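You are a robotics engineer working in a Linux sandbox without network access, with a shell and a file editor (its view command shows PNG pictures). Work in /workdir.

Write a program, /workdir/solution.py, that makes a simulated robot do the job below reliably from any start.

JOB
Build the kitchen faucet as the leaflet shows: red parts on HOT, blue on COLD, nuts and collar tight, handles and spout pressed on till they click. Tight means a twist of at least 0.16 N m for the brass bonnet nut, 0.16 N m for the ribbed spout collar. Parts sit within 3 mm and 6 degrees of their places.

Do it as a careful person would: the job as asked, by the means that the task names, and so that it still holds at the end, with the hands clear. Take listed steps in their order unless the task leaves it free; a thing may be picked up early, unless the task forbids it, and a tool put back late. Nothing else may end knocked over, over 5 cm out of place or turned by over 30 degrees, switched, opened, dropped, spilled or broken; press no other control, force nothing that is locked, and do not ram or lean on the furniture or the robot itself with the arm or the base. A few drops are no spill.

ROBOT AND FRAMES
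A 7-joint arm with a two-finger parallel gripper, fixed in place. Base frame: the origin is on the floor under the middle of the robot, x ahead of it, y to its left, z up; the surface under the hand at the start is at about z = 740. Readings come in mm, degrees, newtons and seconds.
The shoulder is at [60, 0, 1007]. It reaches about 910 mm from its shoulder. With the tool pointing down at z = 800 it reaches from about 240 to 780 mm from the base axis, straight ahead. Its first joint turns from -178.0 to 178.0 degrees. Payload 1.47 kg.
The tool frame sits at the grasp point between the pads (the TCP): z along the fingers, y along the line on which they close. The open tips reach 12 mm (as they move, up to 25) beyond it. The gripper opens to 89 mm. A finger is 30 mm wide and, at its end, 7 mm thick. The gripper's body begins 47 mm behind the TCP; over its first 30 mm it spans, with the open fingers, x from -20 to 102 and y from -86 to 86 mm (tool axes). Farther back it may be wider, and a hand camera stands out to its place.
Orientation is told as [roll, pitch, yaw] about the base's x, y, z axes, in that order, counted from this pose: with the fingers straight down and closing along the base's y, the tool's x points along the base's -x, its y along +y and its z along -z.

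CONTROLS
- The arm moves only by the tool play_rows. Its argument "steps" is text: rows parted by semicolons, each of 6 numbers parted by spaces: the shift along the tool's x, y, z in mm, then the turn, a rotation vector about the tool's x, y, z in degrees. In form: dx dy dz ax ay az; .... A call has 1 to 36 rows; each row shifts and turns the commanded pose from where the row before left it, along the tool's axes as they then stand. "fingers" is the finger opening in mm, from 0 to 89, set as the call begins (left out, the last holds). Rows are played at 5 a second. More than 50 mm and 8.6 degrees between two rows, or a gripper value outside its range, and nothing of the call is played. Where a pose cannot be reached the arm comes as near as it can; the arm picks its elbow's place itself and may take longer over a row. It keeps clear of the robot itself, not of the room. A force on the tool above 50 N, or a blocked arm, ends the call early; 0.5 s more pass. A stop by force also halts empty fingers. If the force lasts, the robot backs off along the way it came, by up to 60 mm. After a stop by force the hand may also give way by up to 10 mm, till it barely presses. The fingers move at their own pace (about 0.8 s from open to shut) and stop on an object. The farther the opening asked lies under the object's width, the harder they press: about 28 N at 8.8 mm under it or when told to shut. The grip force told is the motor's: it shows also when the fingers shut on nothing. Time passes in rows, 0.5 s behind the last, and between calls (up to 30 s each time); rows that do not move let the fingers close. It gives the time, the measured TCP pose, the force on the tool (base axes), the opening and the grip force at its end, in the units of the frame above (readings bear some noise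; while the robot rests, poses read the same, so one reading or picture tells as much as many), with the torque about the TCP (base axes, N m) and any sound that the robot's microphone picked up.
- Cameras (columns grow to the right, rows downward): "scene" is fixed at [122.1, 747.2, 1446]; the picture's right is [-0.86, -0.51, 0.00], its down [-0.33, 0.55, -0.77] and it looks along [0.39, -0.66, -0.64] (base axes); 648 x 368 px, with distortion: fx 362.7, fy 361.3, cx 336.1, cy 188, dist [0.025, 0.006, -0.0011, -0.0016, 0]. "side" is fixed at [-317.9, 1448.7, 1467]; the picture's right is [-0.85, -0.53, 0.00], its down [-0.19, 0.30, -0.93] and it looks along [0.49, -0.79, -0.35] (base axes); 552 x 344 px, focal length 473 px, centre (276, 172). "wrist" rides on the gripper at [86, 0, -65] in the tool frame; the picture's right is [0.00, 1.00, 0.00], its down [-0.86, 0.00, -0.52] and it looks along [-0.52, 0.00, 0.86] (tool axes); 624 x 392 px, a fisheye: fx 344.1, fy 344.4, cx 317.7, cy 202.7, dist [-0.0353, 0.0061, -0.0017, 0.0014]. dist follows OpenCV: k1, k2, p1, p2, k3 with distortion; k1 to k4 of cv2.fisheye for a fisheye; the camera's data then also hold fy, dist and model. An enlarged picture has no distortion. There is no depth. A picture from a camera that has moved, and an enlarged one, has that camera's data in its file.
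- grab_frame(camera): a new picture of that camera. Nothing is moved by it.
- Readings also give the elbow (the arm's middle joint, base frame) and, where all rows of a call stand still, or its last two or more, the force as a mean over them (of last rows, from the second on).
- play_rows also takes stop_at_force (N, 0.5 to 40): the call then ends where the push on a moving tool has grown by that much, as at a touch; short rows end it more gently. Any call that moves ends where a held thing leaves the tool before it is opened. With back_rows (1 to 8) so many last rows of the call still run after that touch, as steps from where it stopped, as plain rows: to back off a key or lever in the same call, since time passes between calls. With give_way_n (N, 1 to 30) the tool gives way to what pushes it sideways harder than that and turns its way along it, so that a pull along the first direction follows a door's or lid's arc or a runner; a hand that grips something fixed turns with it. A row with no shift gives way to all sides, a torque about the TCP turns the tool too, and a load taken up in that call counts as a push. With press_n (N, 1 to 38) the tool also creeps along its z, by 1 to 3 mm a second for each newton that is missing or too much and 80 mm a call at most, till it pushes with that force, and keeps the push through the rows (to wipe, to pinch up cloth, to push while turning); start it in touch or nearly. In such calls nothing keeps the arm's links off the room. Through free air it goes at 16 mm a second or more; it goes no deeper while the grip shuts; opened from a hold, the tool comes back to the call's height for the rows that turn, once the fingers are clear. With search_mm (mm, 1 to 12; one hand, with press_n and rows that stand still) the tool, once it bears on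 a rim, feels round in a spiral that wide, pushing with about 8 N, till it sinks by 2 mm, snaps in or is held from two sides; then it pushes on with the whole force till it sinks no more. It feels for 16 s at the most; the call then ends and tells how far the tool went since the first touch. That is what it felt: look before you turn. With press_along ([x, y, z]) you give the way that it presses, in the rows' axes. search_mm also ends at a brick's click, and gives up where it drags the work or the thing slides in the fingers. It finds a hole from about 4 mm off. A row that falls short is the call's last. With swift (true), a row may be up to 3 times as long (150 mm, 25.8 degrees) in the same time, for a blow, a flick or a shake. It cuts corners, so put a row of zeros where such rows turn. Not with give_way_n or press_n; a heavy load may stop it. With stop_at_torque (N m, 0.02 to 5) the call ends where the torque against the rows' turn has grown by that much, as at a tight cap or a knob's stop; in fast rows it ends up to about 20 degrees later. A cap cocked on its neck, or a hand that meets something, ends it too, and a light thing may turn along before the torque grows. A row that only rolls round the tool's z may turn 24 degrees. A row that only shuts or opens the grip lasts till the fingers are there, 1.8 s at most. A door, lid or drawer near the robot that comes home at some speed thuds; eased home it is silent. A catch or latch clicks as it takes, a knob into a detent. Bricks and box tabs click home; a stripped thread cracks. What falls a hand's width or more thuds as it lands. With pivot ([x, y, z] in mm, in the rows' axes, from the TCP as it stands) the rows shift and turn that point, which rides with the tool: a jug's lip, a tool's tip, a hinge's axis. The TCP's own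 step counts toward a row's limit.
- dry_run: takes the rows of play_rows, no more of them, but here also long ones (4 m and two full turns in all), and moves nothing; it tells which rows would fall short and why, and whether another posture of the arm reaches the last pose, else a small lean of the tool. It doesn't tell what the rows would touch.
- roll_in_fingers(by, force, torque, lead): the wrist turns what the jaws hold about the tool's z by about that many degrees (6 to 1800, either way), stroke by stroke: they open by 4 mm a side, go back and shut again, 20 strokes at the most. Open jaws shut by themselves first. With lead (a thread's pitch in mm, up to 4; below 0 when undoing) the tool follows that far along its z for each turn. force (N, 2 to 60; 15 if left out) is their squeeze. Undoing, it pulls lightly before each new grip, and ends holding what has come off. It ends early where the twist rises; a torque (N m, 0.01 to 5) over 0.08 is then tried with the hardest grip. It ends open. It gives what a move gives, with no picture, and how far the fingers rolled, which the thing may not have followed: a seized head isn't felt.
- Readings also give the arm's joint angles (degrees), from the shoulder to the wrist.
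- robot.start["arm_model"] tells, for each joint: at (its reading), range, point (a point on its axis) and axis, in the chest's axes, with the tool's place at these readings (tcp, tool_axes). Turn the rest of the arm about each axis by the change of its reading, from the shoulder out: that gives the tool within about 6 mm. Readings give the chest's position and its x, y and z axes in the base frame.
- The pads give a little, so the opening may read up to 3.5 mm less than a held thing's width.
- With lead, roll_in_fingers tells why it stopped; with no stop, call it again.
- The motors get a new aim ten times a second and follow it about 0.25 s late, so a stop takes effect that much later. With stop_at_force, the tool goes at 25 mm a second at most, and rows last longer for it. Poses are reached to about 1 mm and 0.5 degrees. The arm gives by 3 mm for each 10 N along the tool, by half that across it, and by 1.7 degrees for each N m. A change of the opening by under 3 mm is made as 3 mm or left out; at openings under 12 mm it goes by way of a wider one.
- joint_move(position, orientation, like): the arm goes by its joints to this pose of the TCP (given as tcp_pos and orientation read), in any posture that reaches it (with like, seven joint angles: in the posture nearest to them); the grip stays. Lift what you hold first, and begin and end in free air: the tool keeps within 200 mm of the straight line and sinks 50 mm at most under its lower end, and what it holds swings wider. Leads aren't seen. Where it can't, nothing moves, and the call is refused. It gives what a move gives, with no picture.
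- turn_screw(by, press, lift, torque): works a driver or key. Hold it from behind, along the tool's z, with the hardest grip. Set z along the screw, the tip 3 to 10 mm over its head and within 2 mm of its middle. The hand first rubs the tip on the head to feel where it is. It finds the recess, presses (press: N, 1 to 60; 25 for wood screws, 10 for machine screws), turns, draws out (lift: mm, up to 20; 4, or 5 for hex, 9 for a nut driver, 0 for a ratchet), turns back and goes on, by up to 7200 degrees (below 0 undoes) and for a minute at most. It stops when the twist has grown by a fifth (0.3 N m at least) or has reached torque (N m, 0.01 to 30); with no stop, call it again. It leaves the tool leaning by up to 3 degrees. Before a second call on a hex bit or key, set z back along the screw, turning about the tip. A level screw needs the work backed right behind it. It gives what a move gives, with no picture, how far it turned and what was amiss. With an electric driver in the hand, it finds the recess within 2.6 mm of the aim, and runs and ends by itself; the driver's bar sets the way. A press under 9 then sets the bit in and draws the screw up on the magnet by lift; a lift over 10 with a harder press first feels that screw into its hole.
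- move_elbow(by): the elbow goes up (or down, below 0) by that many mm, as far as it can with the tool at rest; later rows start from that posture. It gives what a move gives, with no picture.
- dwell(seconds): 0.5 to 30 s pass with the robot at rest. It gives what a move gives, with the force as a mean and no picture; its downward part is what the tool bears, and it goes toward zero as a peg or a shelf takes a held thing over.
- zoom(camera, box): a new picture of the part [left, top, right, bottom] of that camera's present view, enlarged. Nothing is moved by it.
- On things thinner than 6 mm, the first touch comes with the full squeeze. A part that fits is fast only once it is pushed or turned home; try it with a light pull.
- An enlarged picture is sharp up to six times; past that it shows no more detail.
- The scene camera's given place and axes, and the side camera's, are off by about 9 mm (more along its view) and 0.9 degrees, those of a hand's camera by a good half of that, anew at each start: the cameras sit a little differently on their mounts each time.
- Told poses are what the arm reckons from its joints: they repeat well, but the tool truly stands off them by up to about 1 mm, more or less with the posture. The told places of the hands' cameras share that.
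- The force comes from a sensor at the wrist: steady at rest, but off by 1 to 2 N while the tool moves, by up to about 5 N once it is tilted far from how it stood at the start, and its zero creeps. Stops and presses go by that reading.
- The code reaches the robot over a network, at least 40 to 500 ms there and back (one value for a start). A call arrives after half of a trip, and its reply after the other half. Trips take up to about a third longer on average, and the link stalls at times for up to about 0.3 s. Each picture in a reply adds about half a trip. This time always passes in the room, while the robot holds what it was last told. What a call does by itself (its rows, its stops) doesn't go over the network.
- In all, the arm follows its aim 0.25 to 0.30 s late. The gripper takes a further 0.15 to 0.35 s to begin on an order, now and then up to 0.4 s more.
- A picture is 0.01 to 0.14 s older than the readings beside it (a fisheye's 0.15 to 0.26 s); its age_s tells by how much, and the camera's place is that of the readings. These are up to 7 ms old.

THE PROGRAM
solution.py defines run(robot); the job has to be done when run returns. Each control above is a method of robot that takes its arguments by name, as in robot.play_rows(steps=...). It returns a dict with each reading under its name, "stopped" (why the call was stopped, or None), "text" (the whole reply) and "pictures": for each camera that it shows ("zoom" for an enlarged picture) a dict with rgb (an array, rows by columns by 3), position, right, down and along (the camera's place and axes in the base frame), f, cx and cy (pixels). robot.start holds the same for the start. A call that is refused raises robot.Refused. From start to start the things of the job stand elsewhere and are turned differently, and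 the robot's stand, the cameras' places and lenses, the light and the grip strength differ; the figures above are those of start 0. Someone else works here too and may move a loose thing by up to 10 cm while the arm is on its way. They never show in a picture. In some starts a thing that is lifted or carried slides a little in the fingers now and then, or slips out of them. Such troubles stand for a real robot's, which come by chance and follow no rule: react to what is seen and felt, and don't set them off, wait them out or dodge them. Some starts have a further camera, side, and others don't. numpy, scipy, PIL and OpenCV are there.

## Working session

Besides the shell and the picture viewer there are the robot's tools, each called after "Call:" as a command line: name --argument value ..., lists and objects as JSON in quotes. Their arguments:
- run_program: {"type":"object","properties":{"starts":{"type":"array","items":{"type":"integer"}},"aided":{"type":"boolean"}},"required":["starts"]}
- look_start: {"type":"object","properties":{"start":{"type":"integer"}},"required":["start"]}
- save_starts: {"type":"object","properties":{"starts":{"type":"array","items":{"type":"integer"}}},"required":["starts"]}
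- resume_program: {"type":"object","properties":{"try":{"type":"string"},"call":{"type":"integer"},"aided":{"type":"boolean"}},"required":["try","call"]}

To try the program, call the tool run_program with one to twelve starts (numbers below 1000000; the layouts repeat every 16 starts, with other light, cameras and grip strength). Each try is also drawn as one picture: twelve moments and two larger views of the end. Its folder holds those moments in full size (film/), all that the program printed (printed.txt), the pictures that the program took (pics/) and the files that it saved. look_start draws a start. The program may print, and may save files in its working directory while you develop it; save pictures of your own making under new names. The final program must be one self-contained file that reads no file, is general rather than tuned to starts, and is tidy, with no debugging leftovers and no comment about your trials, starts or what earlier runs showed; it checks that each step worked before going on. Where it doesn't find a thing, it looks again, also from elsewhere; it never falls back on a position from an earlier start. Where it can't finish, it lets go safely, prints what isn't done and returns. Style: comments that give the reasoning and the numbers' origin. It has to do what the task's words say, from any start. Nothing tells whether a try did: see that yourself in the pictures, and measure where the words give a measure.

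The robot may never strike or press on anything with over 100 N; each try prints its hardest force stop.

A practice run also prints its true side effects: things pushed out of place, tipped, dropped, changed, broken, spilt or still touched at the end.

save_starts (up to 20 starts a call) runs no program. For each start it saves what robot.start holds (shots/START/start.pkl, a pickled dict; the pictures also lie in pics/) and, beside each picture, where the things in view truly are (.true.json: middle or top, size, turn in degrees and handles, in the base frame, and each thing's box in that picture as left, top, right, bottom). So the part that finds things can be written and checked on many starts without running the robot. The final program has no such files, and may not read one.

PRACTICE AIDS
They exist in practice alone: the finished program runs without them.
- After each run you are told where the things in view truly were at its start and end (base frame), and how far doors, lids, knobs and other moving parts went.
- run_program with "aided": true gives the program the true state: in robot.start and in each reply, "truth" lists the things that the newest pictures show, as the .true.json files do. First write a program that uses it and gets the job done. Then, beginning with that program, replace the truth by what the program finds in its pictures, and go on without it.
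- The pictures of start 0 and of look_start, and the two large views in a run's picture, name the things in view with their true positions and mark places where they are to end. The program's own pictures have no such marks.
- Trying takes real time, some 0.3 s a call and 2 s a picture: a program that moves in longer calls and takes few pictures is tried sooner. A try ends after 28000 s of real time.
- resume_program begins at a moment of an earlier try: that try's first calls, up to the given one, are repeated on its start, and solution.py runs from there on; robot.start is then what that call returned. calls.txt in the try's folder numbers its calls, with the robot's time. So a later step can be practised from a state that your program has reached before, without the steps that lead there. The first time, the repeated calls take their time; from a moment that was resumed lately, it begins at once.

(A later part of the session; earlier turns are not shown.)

Call:
run_program --starts '[87,95,91,93,80,81,82,84,85,86,88,89]' --aided true

```text
start 87: the program ran to its end; ended at 1256 s after 868 calls; force stops 0; side effects: none; picture: runs/041_start87/film.png
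truly, at the start (base frame, mm): chrome deck plate middle [439.0, 2.0, 746.0], turned -91.0 degrees; red valve cartridge middle [705.0, -227.0, 771.0], turned -52.0 degrees; chrome bell cover middle [586.0, 260.0, 758.0], turned -56.0 degrees; blue valve cartridge middle [659.0, -199.0, 771.0], turned -45.0 degrees; chrome bell cover middle [449.0, 353.0, 758.0], turned -97.0 degrees; brass bonnet nut middle [429.0, 271.0, 747.0], turned 173.0 degrees; brass bonnet nut middle [481.0, 207.0, 747.0], turned -143.0 degrees; red cross handle middle [357.0, -285.0, 756.0], turned 147.0 degrees; blue cross handle middle [481.0, -253.0, 756.0], turned -8.0 degrees; ribbed spout collar middle [620.0, 35.0, 755.0], turned -47.0 degrees; gooseneck spout middle [560.0, -272.0, 847.0], turned 0.0 degrees
truly, at the end (base frame, mm): chrome deck plate middle [530.0, 9.0, 826.0], turned 90.0 degrees; red valve cartridge middle [530.0, 112.0, 859.0], turned -22.0 degrees; chrome bell cover middle [530.0, 112.0, 850.0], turned -55.0 degrees; chrome bell cover middle [530.0, -92.0, 850.0], turned -158.0 degrees; brass bonnet nut middle [530.0, -92.0, 852.0], turned 151.0 degrees; brass bonnet nut middle [530.0, 111.0, 852.0], turned 94.0 degrees; red cross handle middle [530.0, 111.0, 887.0], turned -90.0 degrees; blue cross handle middle [530.0, -92.0, 887.0], turned 90.0 degrees; ribbed spout collar middle [530.0, 10.0, 848.0], turned -47.0 degrees; gooseneck spout middle [476.0, 10.0, 936.0], turned -90.0 degrees
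plate: the plate slipped out of the fingers; trying again
nut: the nut slipped out of the fingers; trying again
the faucet is built

start 95: the program ran to its end; ended at 1243 s after 795 calls; force stops 0; side effects: none; picture: runs/041_start95/film.png
truly, at the start (base frame, mm): chrome deck plate middle [487.0, -44.0, 746.0], turned -85.0 degrees; red valve cartridge middle [496.0, -212.0, 771.0], turned 99.0 degrees; chrome bell cover middle [454.0, 301.0, 758.0], turned -70.0 degrees; blue valve cartridge middle [417.0, -131.0, 771.0], turned 46.0 degrees; chrome bell cover middle [446.0, 207.0, 758.0], turned 128.0 degrees; brass bonnet nut middle [589.0, 215.0, 747.0], turned 67.0 degrees; brass bonnet nut middle [538.0, 280.0, 747.0], turned -1.0 degrees; red cross handle middle [676.0, -326.0, 756.0], turned 165.0 degrees; blue cross handle middle [536.0, -388.0, 756.0], turned 49.0 degrees; ribbed spout collar middle [671.0, 88.0, 755.0], turned -71.0 degrees; gooseneck spout middle [610.0, -322.0, 847.0], turned 0.0 degrees; steel panel cover middle [485.0, 467.0, 764.0], turned -90.0 degrees; green ground bar middle [620.0, 440.0, 755.0], turned -90.0 degrees
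truly, at the end (base frame, mm): chrome deck plate middle [580.0, -40.0, 826.0], turned 90.0 degrees; red valve cartridge middle [580.0, 61.0, 859.0], turned 98.0 degrees; chrome bell cover middle [579.0, -141.0, 850.0], turned -130.0 degrees; blue valve cartridge middle [580.0, -141.0, 859.0], turned 45.0 degrees; chrome bell cover middle [580.0, 62.0, 850.0], turned 96.0 degrees; brass bonnet nut middle [580.0, 61.0, 852.0], turned -29.0 degrees; brass bonnet nut middle [580.0, -142.0, 852.0], turned -153.0 degrees; red cross handle middle [580.0, 61.0, 887.0], turned -90.0 degrees; blue cross handle middle [580.0, -142.0, 887.0], turned 0.0 degrees; ribbed spout collar middle [580.0, -40.0, 848.0], turned -63.0 degrees; gooseneck spout middle [525.0, -41.0, 936.0], turned -90.0 degrees
the faucet is built

start 91: the program ran to its end; ended at 1221 s after 837 calls; force stops 0; side effects: none; picture: runs/041_start91/film.png
truly, at the start (base frame, mm): chrome deck plate middle [415.0, 186.0, 746.0], turned -91.0 degrees; red valve cartridge middle [515.0, -146.0, 771.0], turned -110.0 degrees; chrome bell cover middle [363.0, 388.0, 758.0], turned 148.0 degrees; blue valve cartridge middle [694.0, -133.0, 771.0], turned -164.0 degrees; chrome bell cover middle [603.0, 523.0, 758.0], turned 9.0 degrees; brass bonnet nut middle [635.0, 443.0, 747.0], turned -43.0 degrees; brass bonnet nut middle [391.0, 462.0, 747.0], turned -104.0 degrees; red cross handle middle [347.0, -141.0, 756.0], turned -161.0 degrees; blue cross handle middle [357.0, -10.0, 756.0], turned -125.0 degrees; ribbed spout collar middle [566.0, 395.0, 755.0], turned 140.0 degrees; gooseneck spout middle [560.0, -122.0, 847.0], turned 0.0 degrees
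truly, at the end (base frame, mm): chrome deck plate middle [530.0, 160.0, 826.0], turned -90.0 degrees; red valve cartridge middle [530.0, 262.0, 859.0], turned 70.0 degrees; chrome bell cover middle [530.0, 58.0, 850.0], turned 89.0 degrees; blue valve cartridge middle [530.0, 58.0, 859.0], turned -133.0 degrees; chrome bell cover middle [530.0, 261.0, 850.0], turned 9.0 degrees; brass bonnet nut middle [530.0, 58.0, 852.0], turned -91.0 degrees; brass bonnet nut middle [530.0, 261.0, 853.0], turned -118.0 degrees; red cross handle middle [530.0, 261.0, 887.0], turned -90.0 degrees; blue cross handle middle [530.0, 58.0, 887.0], turned 0.0 degrees; ribbed spout collar middle [530.0, 160.0, 848.0], turned 109.0 degrees; gooseneck spout middle [476.0, 160.0, 936.0], turned -90.0 degrees
the faucet is built

start 93: the program ran to its end; ended at 1308 s after 832 calls; force stops 0; side effects: none; picture: runs/041_start93/film.png
truly, at the start (base frame, mm): chrome deck plate middle [509.0, 40.0, 746.0], turned -117.0 degrees; red valve cartridge middle [426.0, -117.0, 771.0], turned 117.0 degrees; chrome bell cover middle [702.0, 442.0, 758.0], turned 143.0 degrees; blue valve cartridge middle [722.0, -166.0, 771.0], turned 69.0 degrees; chrome bell cover middle [470.0, 265.0, 758.0], turned -42.0 degrees; brass bonnet nut middle [554.0, 388.0, 747.0], turned -31.0 degrees; brass bonnet nut middle [544.0, 212.0, 747.0], turned 85.0 degrees; red cross handle middle [486.0, -235.0, 756.0], turned -90.0 degrees; blue cross handle middle [591.0, -227.0, 756.0], turned 28.0 degrees; ribbed spout collar middle [620.0, 306.0, 755.0], turned 57.0 degrees; gooseneck spout middle [660.0, -222.0, 847.0], turned 0.0 degrees
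truly, at the end (base frame, mm): chrome deck plate middle [630.0, 59.0, 826.0], turned -90.0 degrees; red valve cartridge middle [630.0, 161.0, 859.0], turned 142.0 degrees; chrome bell cover middle [630.0, -42.0, 850.0], turned 114.0 degrees; blue valve cartridge middle [630.0, -42.0, 859.0], turned 9.0 degrees; chrome bell cover middle [630.0, 161.0, 850.0], turned -72.0 degrees; brass bonnet nut middle [630.0, 161.0, 853.0], turned -60.0 degrees; brass bonnet nut middle [630.0, -42.0, 852.0], turned -90.0 degrees; red cross handle middle [630.0, 161.0, 887.0], turned 0.0 degrees; blue cross handle middle [630.0, -42.0, 887.0], turned 90.0 degrees; ribbed spout collar middle [630.0, 60.0, 848.0], turned 30.0 degrees; gooseneck spout middle [576.0, 60.0, 936.0], turned -90.0 degrees
the faucet is built

start 80: the program ran to its end; ended at 1270 s after 872 calls; force stops 0; side effects: none; picture: runs/041_start80/film.png
truly, at the start (base frame, mm): chrome deck plate middle [433.0, 167.0, 746.0], turned -82.0 degrees; red valve cartridge middle [355.0, 69.0, 771.0], turned -26.0 degrees; chrome bell cover middle [376.0, 374.0, 758.0], turned -144.0 degrees; blue valve cartridge middle [613.0, -22.0, 771.0], turned 2.0 degrees; chrome bell cover middle [564.0, 414.0, 758.0], turned -172.0 degrees; brass bonnet nut middle [372.0, 450.0, 747.0], turned -173.0 degrees; brass bonnet nut middle [479.0, 376.0, 747.0], turned 36.0 degrees; red cross handle middle [457.0, -76.0, 756.0], turned -117.0 degrees; blue cross handle middle [418.0, -211.0, 756.0], turned 146.0 degrees; ribbed spout collar middle [609.0, 314.0, 755.0], turned -47.0 degrees; gooseneck spout middle [560.0, -172.0, 847.0], turned 0.0 degrees
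truly, at the end (base frame, mm): chrome deck plate middle [529.0, 110.0, 826.0], turned -90.0 degrees; red valve cartridge middle [530.0, 211.0, 859.0], turned -23.0 degrees; chrome bell cover middle [530.0, 212.0, 850.0], turned -175.0 degrees; chrome bell cover middle [530.0, 8.0, 850.0], turned 157.0 degrees; brass bonnet nut middle [530.0, 211.0, 853.0], turned -177.0 degrees; brass bonnet nut middle [530.0, 8.0, 853.0], turned -30.0 degrees; red cross handle middle [530.0, 211.0, 887.0], turned -1.0 degrees; blue cross handle middle [530.0, 8.0, 887.0], turned 179.0 degrees; ribbed spout collar middle [530.0, 110.0, 848.0], turned -75.0 degrees; gooseneck spout middle [475.0, 110.0, 936.0], turned -91.0 degrees
the faucet is built

start 81: the program ran to its end; ended at 1083 s after 790 calls; force stops 0; side effects: none; picture: runs/041_start81/film.png
truly, at the start (base frame, mm): chrome deck plate middle [307.0, 155.0, 746.0], turned -95.0 degrees; chrome bell cover middle [347.0, 407.0, 758.0], turned -123.0 degrees; blue valve cartridge middle [353.0, -57.0, 771.0], turned -41.0 degrees; chrome bell cover middle [579.0, 471.0, 758.0], turned -77.0 degrees; brass bonnet nut middle [273.0, 456.0, 747.0], turned 19.0 degrees; brass bonnet nut middle [584.0, 334.0, 747.0], turned 41.0 degrees; red cross handle middle [357.0, -187.0, 756.0], turned -145.0 degrees; blue cross handle middle [452.0, -189.0, 756.0], turned 180.0 degrees; ribbed spout collar middle [511.0, 405.0, 755.0], turned -100.0 degrees; gooseneck spout middle [510.0, -172.0, 847.0], turned 0.0 degrees; faucet leaflet middle [737.0, 53.0, 873.0], turned -83.0 degrees
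truly, at the end (base frame, mm): chrome deck plate middle [481.0, 110.0, 826.0], turned -90.0 degrees; chrome bell cover middle [480.0, 8.0, 850.0], turned 178.0 degrees; blue valve cartridge middle [480.0, 8.0, 859.0], turned -40.0 degrees; chrome bell cover middle [480.0, 211.0, 850.0], turned -76.0 degrees; brass bonnet nut middle [480.0, 8.0, 852.0], turned -35.0 degrees; brass bonnet nut middle [480.0, 211.0, 852.0], turned 60.0 degrees; red cross handle middle [480.0, 211.0, 887.0], turned 0.0 degrees; blue cross handle middle [480.0, 8.0, 887.0], turned -91.0 degrees; ribbed spout collar middle [480.0, 110.0, 848.0], turned -129.0 degrees; gooseneck spout middle [426.0, 109.0, 936.0], turned -89.0 degrees; faucet leaflet middle [737.0, 53.0, 873.0], turned -83.0 degrees
the faucet is built

start 82: the program ran to its end; ended at 749 s after 435 calls; force stops 0; side effects: none; picture: runs/041_start82/film.png
truly, at the start (base frame, mm): chrome deck plate middle [241.0, 280.0, 746.0], turned 131.0 degrees; red valve cartridge middle [501.0, 350.0, 771.0], turned 39.0 degrees; chrome bell cover middle [173.0, 750.0, 758.0], turned 157.0 degrees; blue valve cartridge middle [298.0, 335.0, 771.0], turned -17.0 degrees; chrome bell cover middle [7.0, 466.0, 758.0], turned -99.0 degrees; brass bonnet nut middle [116.0, 605.0, 747.0], turned -79.0 degrees; red cross handle middle [485.0, 143.0, 756.0], turned 164.0 degrees; blue cross handle middle [601.0, 381.0, 756.0], turned 127.0 degrees; ribbed spout collar middle [123.0, 453.0, 755.0], turned -129.0 degrees; gooseneck spout middle [553.0, 239.0, 847.0], turned 45.0 degrees
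truly, at the end (base frame, mm): chrome deck plate middle [332.0, 418.0, 826.0], turned 135.0 degrees; red valve cartridge middle [260.0, 489.0, 859.0], turned 70.0 degrees; chrome bell cover middle [173.0, 750.0, 758.0], turned 157.0 degrees; blue valve cartridge middle [404.0, 346.0, 859.0], turned 13.0 degrees; chrome bell cover middle [7.0, 466.0, 758.0], turned -99.0 degrees; brass bonnet nut middle [330.0, 534.0, 747.0], turned -121.0 degrees; brass bonnet nut middle [260.0, 489.0, 852.0], turned -116.0 degrees; red cross handle middle [485.0, 143.0, 756.0], turned 164.0 degrees; blue cross handle middle [601.0, 381.0, 756.0], turned 127.0 degrees; ribbed spout collar middle [123.0, 453.0, 755.0], turned -129.0 degrees; gooseneck spout middle [553.0, 239.0, 847.0], turned 45.0 degrees
nut: no grip for the nut; trying again
nut: there is no room to take the nut; trying again
nut: no grip for the nut; trying again
nut: there is no room to take the nut; trying again
nut: no grip for the nut; trying again
nut: there is no room to take the nut; trying again
nut: no grip for the nut; trying again
could not build: there is no room to take the nut
not done: nut, collar, bell, bell, spout, red handle, blue handle

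start 84: the program ran to its end; ended at 1050 s after 472 calls; force stops 0; side effects: none; picture: runs/041_start84/film.png
truly, at the start (base frame, mm): chrome deck plate middle [192.0, 367.0, 746.0], turned -22.0 degrees; red valve cartridge middle [514.0, 415.0, 771.0], turned -47.0 degrees; chrome bell cover middle [58.0, 486.0, 758.0], turned -18.0 degrees; blue valve cartridge middle [365.0, 273.0, 771.0], turned 60.0 degrees; chrome bell cover middle [117.0, 655.0, 758.0], turned -55.0 degrees; brass bonnet nut middle [205.0, 734.0, 747.0], turned 37.0 degrees; brass bonnet nut middle [316.0, 572.0, 747.0], turned -49.0 degrees; red cross handle middle [293.0, 201.0, 756.0], turned 87.0 degrees; blue cross handle middle [467.0, 179.0, 756.0], turned 83.0 degrees; ribbed spout collar middle [42.0, 575.0, 755.0], turned 128.0 degrees; gooseneck spout middle [518.0, 274.0, 847.0], turned 45.0 degrees
truly, at the end (base frame, mm): chrome deck plate middle [296.0, 452.0, 826.0], turned -45.0 degrees; red valve cartridge middle [493.0, 364.0, 750.0], turned 102.0 degrees; chrome bell cover middle [58.0, 486.0, 758.0], turned -18.0 degrees; blue valve cartridge middle [365.0, 273.0, 771.0], turned 60.0 degrees; chrome bell cover middle [117.0, 655.0, 758.0], turned -55.0 degrees; brass bonnet nut middle [205.0, 734.0, 747.0], turned 37.0 degrees; brass bonnet nut middle [316.0, 572.0, 747.0], turned -49.0 degrees; red cross handle middle [293.0, 201.0, 756.0], turned 87.0 degrees; blue cross handle middle [467.0, 179.0, 756.0], turned 83.0 degrees; ribbed spout collar middle [42.0, 575.0, 755.0], turned 128.0 degrees; gooseneck spout middle [518.0, 274.0, 847.0], turned 45.0 degrees
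red cartridge: the red cartridge slipped out of the fingers; trying again
red cartridge: there is no room to take the red cartridge; trying again
red cartridge: there is no room to take the red cartridge; trying again
red cartridge: there is no room to take the red cartridge; trying again
red cartridge: there is no room to take the red cartridge; trying again
red cartridge: there is no room to take the red cartridge; trying again
red cartridge: there is no room to take the red cartridge; trying again
could not build: there is no room to take the red cartridge
not done: red cartridge, blue cartridge, nut, nut, collar, bell, bell, spout, red handle, blue handle

start 85: the program ran to its end; ended at 1069 s after 758 calls; force stops 0; side effects: none; picture: runs/041_start85/film.png
truly, at the start (base frame, mm): chrome deck plate middle [215.0, 293.0, 746.0], turned 133.0 degrees; red valve cartridge middle [409.0, 233.0, 771.0], turned 27.0 degrees; chrome bell cover middle [270.0, 669.0, 758.0], turned -164.0 degrees; blue valve cartridge middle [277.0, 361.0, 771.0], turned 104.0 degrees; chrome bell cover middle [167.0, 479.0, 758.0], turned -39.0 degrees; brass bonnet nut middle [62.0, 492.0, 747.0], turned 146.0 degrees; brass bonnet nut middle [104.0, 429.0, 747.0], turned -41.0 degrees; red cross handle middle [446.0, 38.0, 756.0], turned -21.0 degrees; blue cross handle middle [588.0, 104.0, 756.0], turned 122.0 degrees; ribbed spout collar middle [111.0, 528.0, 755.0], turned 127.0 degrees; gooseneck spout middle [624.0, 169.0, 847.0], turned 45.0 degrees
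truly, at the end (base frame, mm): chrome deck plate middle [402.0, 346.0, 826.0], turned 135.0 degrees; red valve cartridge middle [331.0, 419.0, 859.0], turned 27.0 degrees; chrome bell cover middle [331.0, 418.0, 850.0], turned -164.0 degrees; blue valve cartridge middle [475.0, 274.0, 859.0], turned -76.0 degrees; chrome bell cover middle [476.0, 274.0, 850.0], turned -98.0 degrees; brass bonnet nut middle [331.0, 418.0, 852.0], turned -93.0 degrees; brass bonnet nut middle [475.0, 275.0, 852.0], turned -103.0 degrees; red cross handle middle [331.0, 418.0, 887.0], turned 45.0 degrees; blue cross handle middle [475.0, 275.0, 887.0], turned 136.0 degrees; ribbed spout collar middle [403.0, 347.0, 848.0], turned 100.0 degrees; gooseneck spout middle [364.0, 308.0, 936.0], turned -45.0 degrees
nut: the nut slipped out of the fingers; trying again
the faucet is built

start 86: the program ran to its end; ended at 1204 s after 818 calls; force stops 0; side effects: none; picture: runs/041_start86/film.png
truly, at the start (base frame, mm): chrome deck plate middle [293.0, 425.0, 746.0], turned -18.0 degrees; red valve cartridge middle [410.0, 243.0, 771.0], turned 175.0 degrees; chrome bell cover middle [37.0, 588.0, 758.0], turned -64.0 degrees; chrome bell cover middle [194.0, 637.0, 758.0], turned -102.0 degrees; brass bonnet nut middle [135.0, 561.0, 747.0], turned 178.0 degrees; brass bonnet nut middle [184.0, 796.0, 747.0], turned -156.0 degrees; red cross handle middle [564.0, 239.0, 756.0], turned 175.0 degrees; blue cross handle middle [650.0, 414.0, 756.0], turned 108.0 degrees; ribbed spout collar middle [357.0, 650.0, 755.0], turned -82.0 degrees; gooseneck spout middle [624.0, 310.0, 847.0], turned 45.0 degrees
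truly, at the end (base frame, mm): chrome deck plate middle [403.0, 487.0, 826.0], turned 135.0 degrees; red valve cartridge middle [331.0, 560.0, 859.0], turned -155.0 degrees; chrome bell cover middle [476.0, 416.0, 850.0], turned -124.0 degrees; chrome bell cover middle [331.0, 560.0, 850.0], turned -131.0 degrees; brass bonnet nut middle [475.0, 416.0, 853.0], turned 138.0 degrees; brass bonnet nut middle [331.0, 560.0, 852.0], turned -112.0 degrees; red cross handle middle [331.0, 560.0, 887.0], turned -45.0 degrees; blue cross handle middle [475.0, 416.0, 887.0], turned 134.0 degrees; ribbed spout collar middle [403.0, 488.0, 848.0], turned -82.0 degrees; gooseneck spout middle [365.0, 450.0, 936.0], turned -45.0 degrees
the faucet is built

start 88: the program ran to its end; ended at 1520 s after 944 calls; force stops 0; side effects: none; picture: runs/041_start88/film.png
truly, at the start (base frame, mm): chrome deck plate middle [277.0, 360.0, 746.0], turned -46.0 degrees; red valve cartridge middle [521.0, 226.0, 771.0], turned -147.0 degrees; chrome bell cover middle [246.0, 505.0, 758.0], turned 150.0 degrees; blue valve cartridge middle [472.0, 239.0, 771.0], turned -60.0 degrees; chrome bell cover middle [228.0, 641.0, 758.0], turned -149.0 degrees; brass bonnet nut middle [129.0, 466.0, 747.0], turned 119.0 degrees; brass bonnet nut middle [419.0, 664.0, 747.0], turned -32.0 degrees; red cross handle middle [520.0, 28.0, 756.0], turned -147.0 degrees; blue cross handle middle [608.0, 155.0, 756.0], turned 99.0 degrees; ribbed spout collar middle [357.0, 610.0, 755.0], turned 24.0 degrees; gooseneck spout middle [659.0, 204.0, 847.0], turned 45.0 degrees; steel panel cover middle [13.0, 673.0, 764.0], turned -45.0 degrees; green ground bar middle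 [127.0, 750.0, 755.0], turned -45.0 degrees; white neutral bar middle [53.0, 824.0, 755.0], turned -45.0 degrees; cable grommet middle [134.0, 813.0, 754.0], turned -45.0 degrees
truly, at the end (base frame, mm): chrome deck plate middle [439.0, 381.0, 826.0], turned -45.0 degrees; red valve cartridge middle [366.0, 454.0, 859.0], turned 20.0 degrees; chrome bell cover middle [366.0, 454.0, 850.0], turned 90.0 degrees; blue valve cartridge middle [510.0, 310.0, 859.0], turned -60.0 degrees; chrome bell cover middle [509.0, 310.0, 850.0], turned -179.0 degrees; brass bonnet nut middle [510.0, 310.0, 852.0], turned -1.0 degrees; brass bonnet nut middle [367.0, 454.0, 852.0], turned -84.0 degrees; red cross handle middle [367.0, 454.0, 887.0], turned -46.0 degrees; blue cross handle middle [510.0, 310.0, 887.0], turned 135.0 degrees; ribbed spout collar middle [438.0, 382.0, 848.0], turned -8.0 degrees; gooseneck spout middle [400.0, 343.0, 936.0], turned -45.0 degrees
plate: the plate slipped out of the fingers; trying again
red cartridge: the red cartridge slipped out of the fingers; trying again
the faucet is built

start 89: the program ran to its end; ended at 1565 s after 901 calls; force stops 0; side effects: none; picture: runs/041_start89/film.png
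truly, at the start (base frame, mm): chrome deck plate middle [283.0, 378.0, 746.0], turned -35.0 degrees; red valve cartridge middle [331.0, 217.0, 771.0], turned -160.0 degrees; chrome bell cover middle [200.0, 617.0, 758.0], turned 135.0 degrees; blue valve cartridge middle [452.0, 107.0, 771.0], turned -156.0 degrees; chrome bell cover middle [151.0, 691.0, 758.0], turned -1.0 degrees; brass bonnet nut middle [143.0, 582.0, 747.0], turned -38.0 degrees; brass bonnet nut middle [484.0, 477.0, 747.0], turned -169.0 degrees; red cross handle middle [497.0, 160.0, 756.0], turned -81.0 degrees; blue cross handle middle [644.0, 330.0, 756.0], turned 6.0 degrees; ribbed spout collar middle [315.0, 632.0, 755.0], turned -108.0 degrees; gooseneck spout middle [588.0, 275.0, 847.0], turned 45.0 degrees; faucet leaflet middle [502.0, 685.0, 873.0], turned -47.0 degrees
truly, at the end (base frame, mm): chrome deck plate middle [368.0, 452.0, 826.0], turned -45.0 degrees; red valve cartridge middle [296.0, 524.0, 859.0], turned -131.0 degrees; chrome bell cover middle [296.0, 524.0, 850.0], turned 105.0 degrees; blue valve cartridge middle [439.0, 380.0, 859.0], turned -126.0 degrees; chrome bell cover middle [440.0, 381.0, 850.0], turned -30.0 degrees; brass bonnet nut middle [296.0, 524.0, 853.0], turned -13.0 degrees; red cross handle middle [296.0, 524.0, 887.0], turned -45.0 degrees; blue cross handle middle [439.0, 381.0, 887.0], turned 44.0 degrees; ribbed spout collar middle [368.0, 453.0, 848.0], turned -107.0 degrees; gooseneck spout middle [330.0, 414.0, 936.0], turned -45.0 degrees
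nut: the nut is not where it was; trying again
collar: the collar slid in the fingers; trying again
the faucet is built
```

```bash
cd /workdir
grep -vE '^      (p|q) ' runs/041_start82/log.txt | cut -c1-220 | sed -n '/CK step4/,$p' | head -70; cat dev/ck.py dev/fv.py
```

```text
CK step4 call 370 t 608.9 real 1402
grip nut 54.7 (-10, 34, 48, np.float64(30.0))
grip nut 54.7 (-10, 34, 48, np.float64(30.0))
   rests [0.58 0.11 0.12 0.14 0.09 0.55]
close nut 51 1.37 [ 0.28 -0.03 15.  ] 180.0
    approach < take < mount < fit_part
  ## at failure 615.7 [352.8, 546.0, 848.8] [-0.1, -9.9, -150.0] F [-0.2, 0.0, -0.1] M [-0.02, 0.0, 0.02] gap 46.4 
!! nut: no grip for the nut; trying again
    make_room < mount < fit_part
  ## at failure 615.7 [352.8, 546.0, 848.8] [-0.1, -9.9, -150.0] F [-0.2, 0.0, -0.1] M [-0.02, 0.0, 0.02] gap 46.4 
!! nut: there is no room to take the nut; trying again
   rests [0.77 0.21 0.13 0.25 0.1  0.53]
checked nut 55 [330.29 533.87] 0 1.7
grip nut 52.3 (-10, 34, 48, np.float64(30.0))
grip nut 52.3 (-10, 34, 48, np.float64(30.0))
   rests [0.6  0.1  0.11 0.13 0.11 0.53]
close nut 56 1.33 [ 0.13 -0.07 15.  ] 180.0
    approach < take < mount < fit_part
  ## at failure 655.7 [351.7, 545.0, 849.8] [0.2, -10.0, -151.8] F [-0.2, 0.0, -0.1] M [-0.02, -0.01, 0.01] gap 48.4 
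!! nut: no grip for the nut; trying again
    make_room < mount < fit_part
  ## at failure 655.7 [351.7, 545.0, 849.8] [0.2, -10.0, -151.8] F [-0.2, 0.0, -0.1] M [-0.02, -0.01, 0.01] gap 48.4 
!! nut: there is no room to take the nut; trying again
   rests [0.76 0.23 0.11 0.27 0.09 0.53]
checked nut 60 [330.21 533.55] 0 1.69
grip nut 53.6 (-10, 34, 48, np.float64(30.0))
grip nut 53.6 (-10, 34, 48, np.float64(30.0))
   rests [0.57 0.09 0.09 0.14 0.11 0.52]
close nut 61 1.33 [ 0.7 -0.1 15. ] 180.0
    approach < take < mount < fit_part
  ## at failure 704.2 [351.6, 545.4, 849.3] [0.2, -9.7, -151.3] F [-0.4, 0.1, -0.1] M [-0.04, -0.04, 0.03] gap 48.4 
!! nut: no grip for the nut; trying again
    make_room < mount < fit_part
  ## at failure 704.2 [351.6, 545.4, 849.3] [0.2, -9.7, -151.3] F [-0.4, 0.1, -0.1] M [-0.04, -0.04, 0.03] gap 48.4 
!! nut: there is no room to take the nut; trying again
   rests [0.8  0.26 0.11 0.27 0.14 0.56]
checked nut 65 [330.29 533.8 ] 0 1.73
grip nut 52.5 (-10, 34, 48, np.float64(30.0))
grip nut 52.5 (-10, 34, 48, np.float64(30.0))
   rests [0.57 0.1  0.11 0.14 0.11 0.52]
close nut 66 1.33 [ 0.68 -0.36 15.  ] 180.0
    approach < take < mount < fit_part
  ## at failure 744.5 [351.8, 544.6, 848.3] [0.3, -10.1, -151.6] F [-0.3, -0.1, -0.3] M [-0.02, -0.02, 0.03] gap 48.4 
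!! nut: no grip for the nut; trying again
    make_room < mount < fit_part
  ## at failure 744.5 [351.8, 544.6, 848.3] [0.3, -10.1, -151.6] F [-0.3, -0.1, -0.3] M [-0.02, -0.02, 0.03] gap 48.4 
    make_room < mount < fit_part < assemble < build < run
  ## at failure 744.5 [351.8, 544.6, 848.3] [0.3, -10.1, -151.6] F [-0.3, -0.1, -0.3] M [-0.02, -0.02, 0.03] gap 48.4 
!! could not build: there is no room to take the nut
!! not done: nut, collar, bell, bell, spout, red handle, blue handle
from fv import *
def from_ck(run,name):
    b=loadck(f'../runs/{run}/ck_{name}.pkl'); s=int(run.split('start')[1]); a=b.arm
    a.obstacles=b.solids; a.reading=dict(FakeRobot(s%16).start); setpose(a,a.from_polar([400,a.polar(b.deck.frame)[1],1000,0,0,0])[0])
    sh=collections.defaultdict(lambda:np.zeros(3)); sh.update(b.axis_shifts); b.axis_shifts=sh
    return b
def seats_for(b,part):
    f=FITTINGS[part.kind]; return [b.seat(part,f.rest,y) for y in f.yaws]
from util import *
def from_view(f,s):
    v=loadview(f); b=Job(FakeRobot(s%16)); b.things=things_of(v); b.deck=b.things[0]; b.level=b.deck.frame[2,3]-80; b.mapped=True; b.hot_side=1
    a=b.arm; a.reading=dict(a.reading); setpose(a,v.tool); return b,v
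def setpose(a,T):
    a.reading['tcp_pos']=T[:3,3].tolist(); a.reading['orientation']=Rotation.from_matrix(T[:3,:3]@TOLD_ZERO).as_euler('xyz',degrees=True).tolist()
if __name__=='__main__':
    for f in ('../runs/035_start41/view080.pkl','../runs/035_start2/view192.pkl'):
        v=loadview(f); t=min((t for t in things_of(v) if t.kind=='handle' and t.frame is not None and t.fallen),key=lambda t:length(t.middle-v.tool[:3,3])); print(paint_share(t,t.frame,[v],[]))
    b,v=from_view('../runs/035_start17/view087.pkl',17); a=b.arm
    T=shifted(v.tool,55*UP); setpose(a,T); a.reading['finger_gap']=59
    t=[t for t in b.things if str(t)=='red handle'][0]; t.frame=None
    print(a.polar(T),a.kinematics.solve([T])[:2])
    for way in (UP,b.deck.frame[:3,:3]@turn('z',180)@turn('y',35)@UP):
        try:
            g=a.viewpoint(np.array([396,-199,740.]),(300,350,400,460),seen_from(way)); print(a.polar(g)); print(len(a.route(g,89)))
        except Trouble as e: print(e)
```

```bash
cd /workdir && grep -vE '^      (p|q) ' runs/041_start84/log.txt | cut -c1-200 | sed -n '/CK step1/,$p' | head -60; cat dev/mshow.py
```

```text
CK step1 call 128 t 255.5 real 620
grip red cartridge 2.3 (0, 16, 30, np.float64(0.0))
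grip red cartridge 2.3 (0, 16, 30, np.float64(0.0))
   rests [0.7  0.1  0.16 0.19 0.16]
close red cartridge 33 3.17 [-0.01 -0.5   0.  ] 0.0
   rests [0.67 0.19 0.1  0.14 0.16]
close red cartridge 34 2.93 [0.3 0.1 0. ] 0.0
  ## play_rows 277.5 [514.1, 413.7, 839.3] [0.3, -0.1, -135.0] F [-0.1, -0.1, 0.1] M [0.01, -0.02, 0.0] gap 3.2 ['stopped in row 3: the held thing left the tool; the commanded pose is now the measured
    call < _call2 < play < straight < take < mount < fit_part
  ## at failure 277.5 [514.1, 413.7, 839.3] [0.3, -0.1, -135.0] F [-0.1, -0.1, 0.1] M [0.01, -0.02, 0.0] gap 3.2 ['stopped in row 3: the held thing left the tool; the commanded pose is now the measure
!! red cartridge: the red cartridge slipped out of the fingers; trying again
unwind [ 142.    0. -122.   84.    0.   96.  -79.] 304.4
   rests [0.13 0.18 0.23 0.62 0.14]
checked red cartridge 38 [523.38 368.92] 90 2.61
    make_room < mount < fit_part
  ## at failure 328.0 [363.4, 343.0, 926.7] [-0.4, 59.9, -170.2] F [1.3, -0.1, -0.9] M [0.0, -0.03, 0.07] gap 88.7 
!! red cartridge: there is no room to take the red cartridge; trying again
   rests [0.03 0.11 0.06 0.07 0.06]
checked red cartridge 42 [177.26 255.34] 0 0.0
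   rests [0.1  0.22 0.16 0.48 0.16]
checked red cartridge 64 [523.81 369.04] 90 2.3
    make_room < mount < fit_part
  ## at failure 616.5 [373.1, 342.7, 927.1] [-0.1, 60.2, -170.5] F [1.5, -0.2, -0.9] M [0.01, -0.03, 0.07] gap 88.7 
!! red cartridge: there is no room to take the red cartridge; trying again
   rests [0.04 0.11 0.05 0.06 0.03]
checked red cartridge 68 [175.75 256.98] 0 0.0
unwind [   9.   -0.  -45.   84.   -0.   96. -120.] 667.6
   rests [0.02 0.03 0.05 0.04 0.04]
checked red cartridge 69 [250.03  85.17] 0 0.0
   rests [0.17 0.15 0.29 0.59 0.2 ]
checked red cartridge 73 [523.48 369.1 ] 90 2.44
    make_room < mount < fit_part
  ## at failure 737.2 [362.8, 340.7, 926.7] [0.4, 60.0, -169.6] F [1.5, -0.6, -1.1] M [0.04, -0.05, 0.12] gap 88.7 
!! red cartridge: there is no room to take the red cartridge; trying again
   rests [0.04 0.1  0.06 0.07 0.04]
checked red cartridge 77 [172.35 261.8 ] 0 0.0
   rests [0.11 0.24 0.16 0.51 0.17]
checked red cartridge 87 [523.81 369.27] 90 2.28
    make_room < mount < fit_part
  ## at failure 902.7 [371.9, 342.4, 926.1] [-0.2, 59.8, -170.4] F [1.5, -0.2, -1.0] M [0.01, -0.04, 0.08] gap 88.7 
!! red cartridge: there is no room to take the red cartridge; trying again
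   rests [0.16 0.26 0.22 0.51 0.19]
checked red cartridge 91 [523.18 368.92] 90 1.96
    make_room < mount < fit_part
  ## at failure 948.9 [411.6, 351.4, 955.7] [0.0, 45.0, -170.0] F [1.0, -0.3, -0.7] M [0.03, 0.02, 0.06] gap 88.7 
!! red cartridge: there is no room to take the red cartridge; trying again
   rests [0.07 0.18 0.11 0.55 0.08]
checked red cartridge 95 [523.21 369.08] 90 2.13
    make_room < mount < fit_part
  ## at failure 993.3 [413.1, 464.7, 927.0] [-0.3, 60.1, 129.5] F [1.6, -0.8, -1.7] M [-0.1, 0.02, -0.06] gap 88.7 
!! red cartridge: there is no room to take the red cartridge; trying again
   rests [0.08 0.27 0.14 0.48 0.12]
checked red cartridge 99 [522.5  369.23] 90 2.12
    make_room < mount < fit_part
  ## at failure 1039.8 [372.1, 410.9, 927.4] [-0.3, 60.4, 159.8] F [1.7, -0.9, -1.3] M [-0.01, -0.02, 0.06] gap 88.7 
    make_room < mount < fit_part < assemble < build < run
  ## at failure 1039.8 [372.1, 410.9, 927.4] [-0.3, 60.4, 159.8] F [1.7, -0.9, -1.3] M [-0.01, -0.02, 0.06] gap 88.7 
!! could not build: there is no room to take the red cartridge
!! not done: red cartridge, blue cartridge, nut, nut, collar, bell, bell, spout, red handle, blue handle
# mshow.py RUN:n:KIND ... : views with the nearest thing of KIND (or the load) overlaid; KIND '-' = no overlay
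from util import *
import sys
ims=[]; W=int(os.environ.get('W',400))
for a in sys.argv[1:]:
    run,n,K=a.split(':'); v=loadview(f'../runs/{run}/view{int(n):03d}.pkl'); L=v.extra['load']
    if K=='-': it=[]
    elif L: it=[(SHAPES[L[0]],v.tool@L[2])]
    else:
        T=[t for t in things_of(v) if t.frame is not None and t.kind==K]
        t=min(T,key=lambda t:length(v.project(t.middle)-v.size/2)); it=[(t.shape,t.frame)]
    im=overlay(v,it); s=W/max(im.shape[:2]); im=cv2.resize(im,None,fx=s,fy=s,interpolation=cv2.INTER_AREA)
    o=np.zeros((W,W,3),np.uint8); o[:im.shape[0],:im.shape[1]]=im[:W,:W]; cv2.putText(o,run[4:]+':'+n,(4,16),0,.5,(255,255,0)); ims.append(o)
C=int(os.environ.get('C',4))
while len(ims)%C and len(ims)>C: ims.append(ims[0]*0)
cv2.imwrite('/tmp/a.png',np.vstack([np.hstack(ims[i:i+C]) for i in range(0,len(ims),C)])[...,::-1])
```

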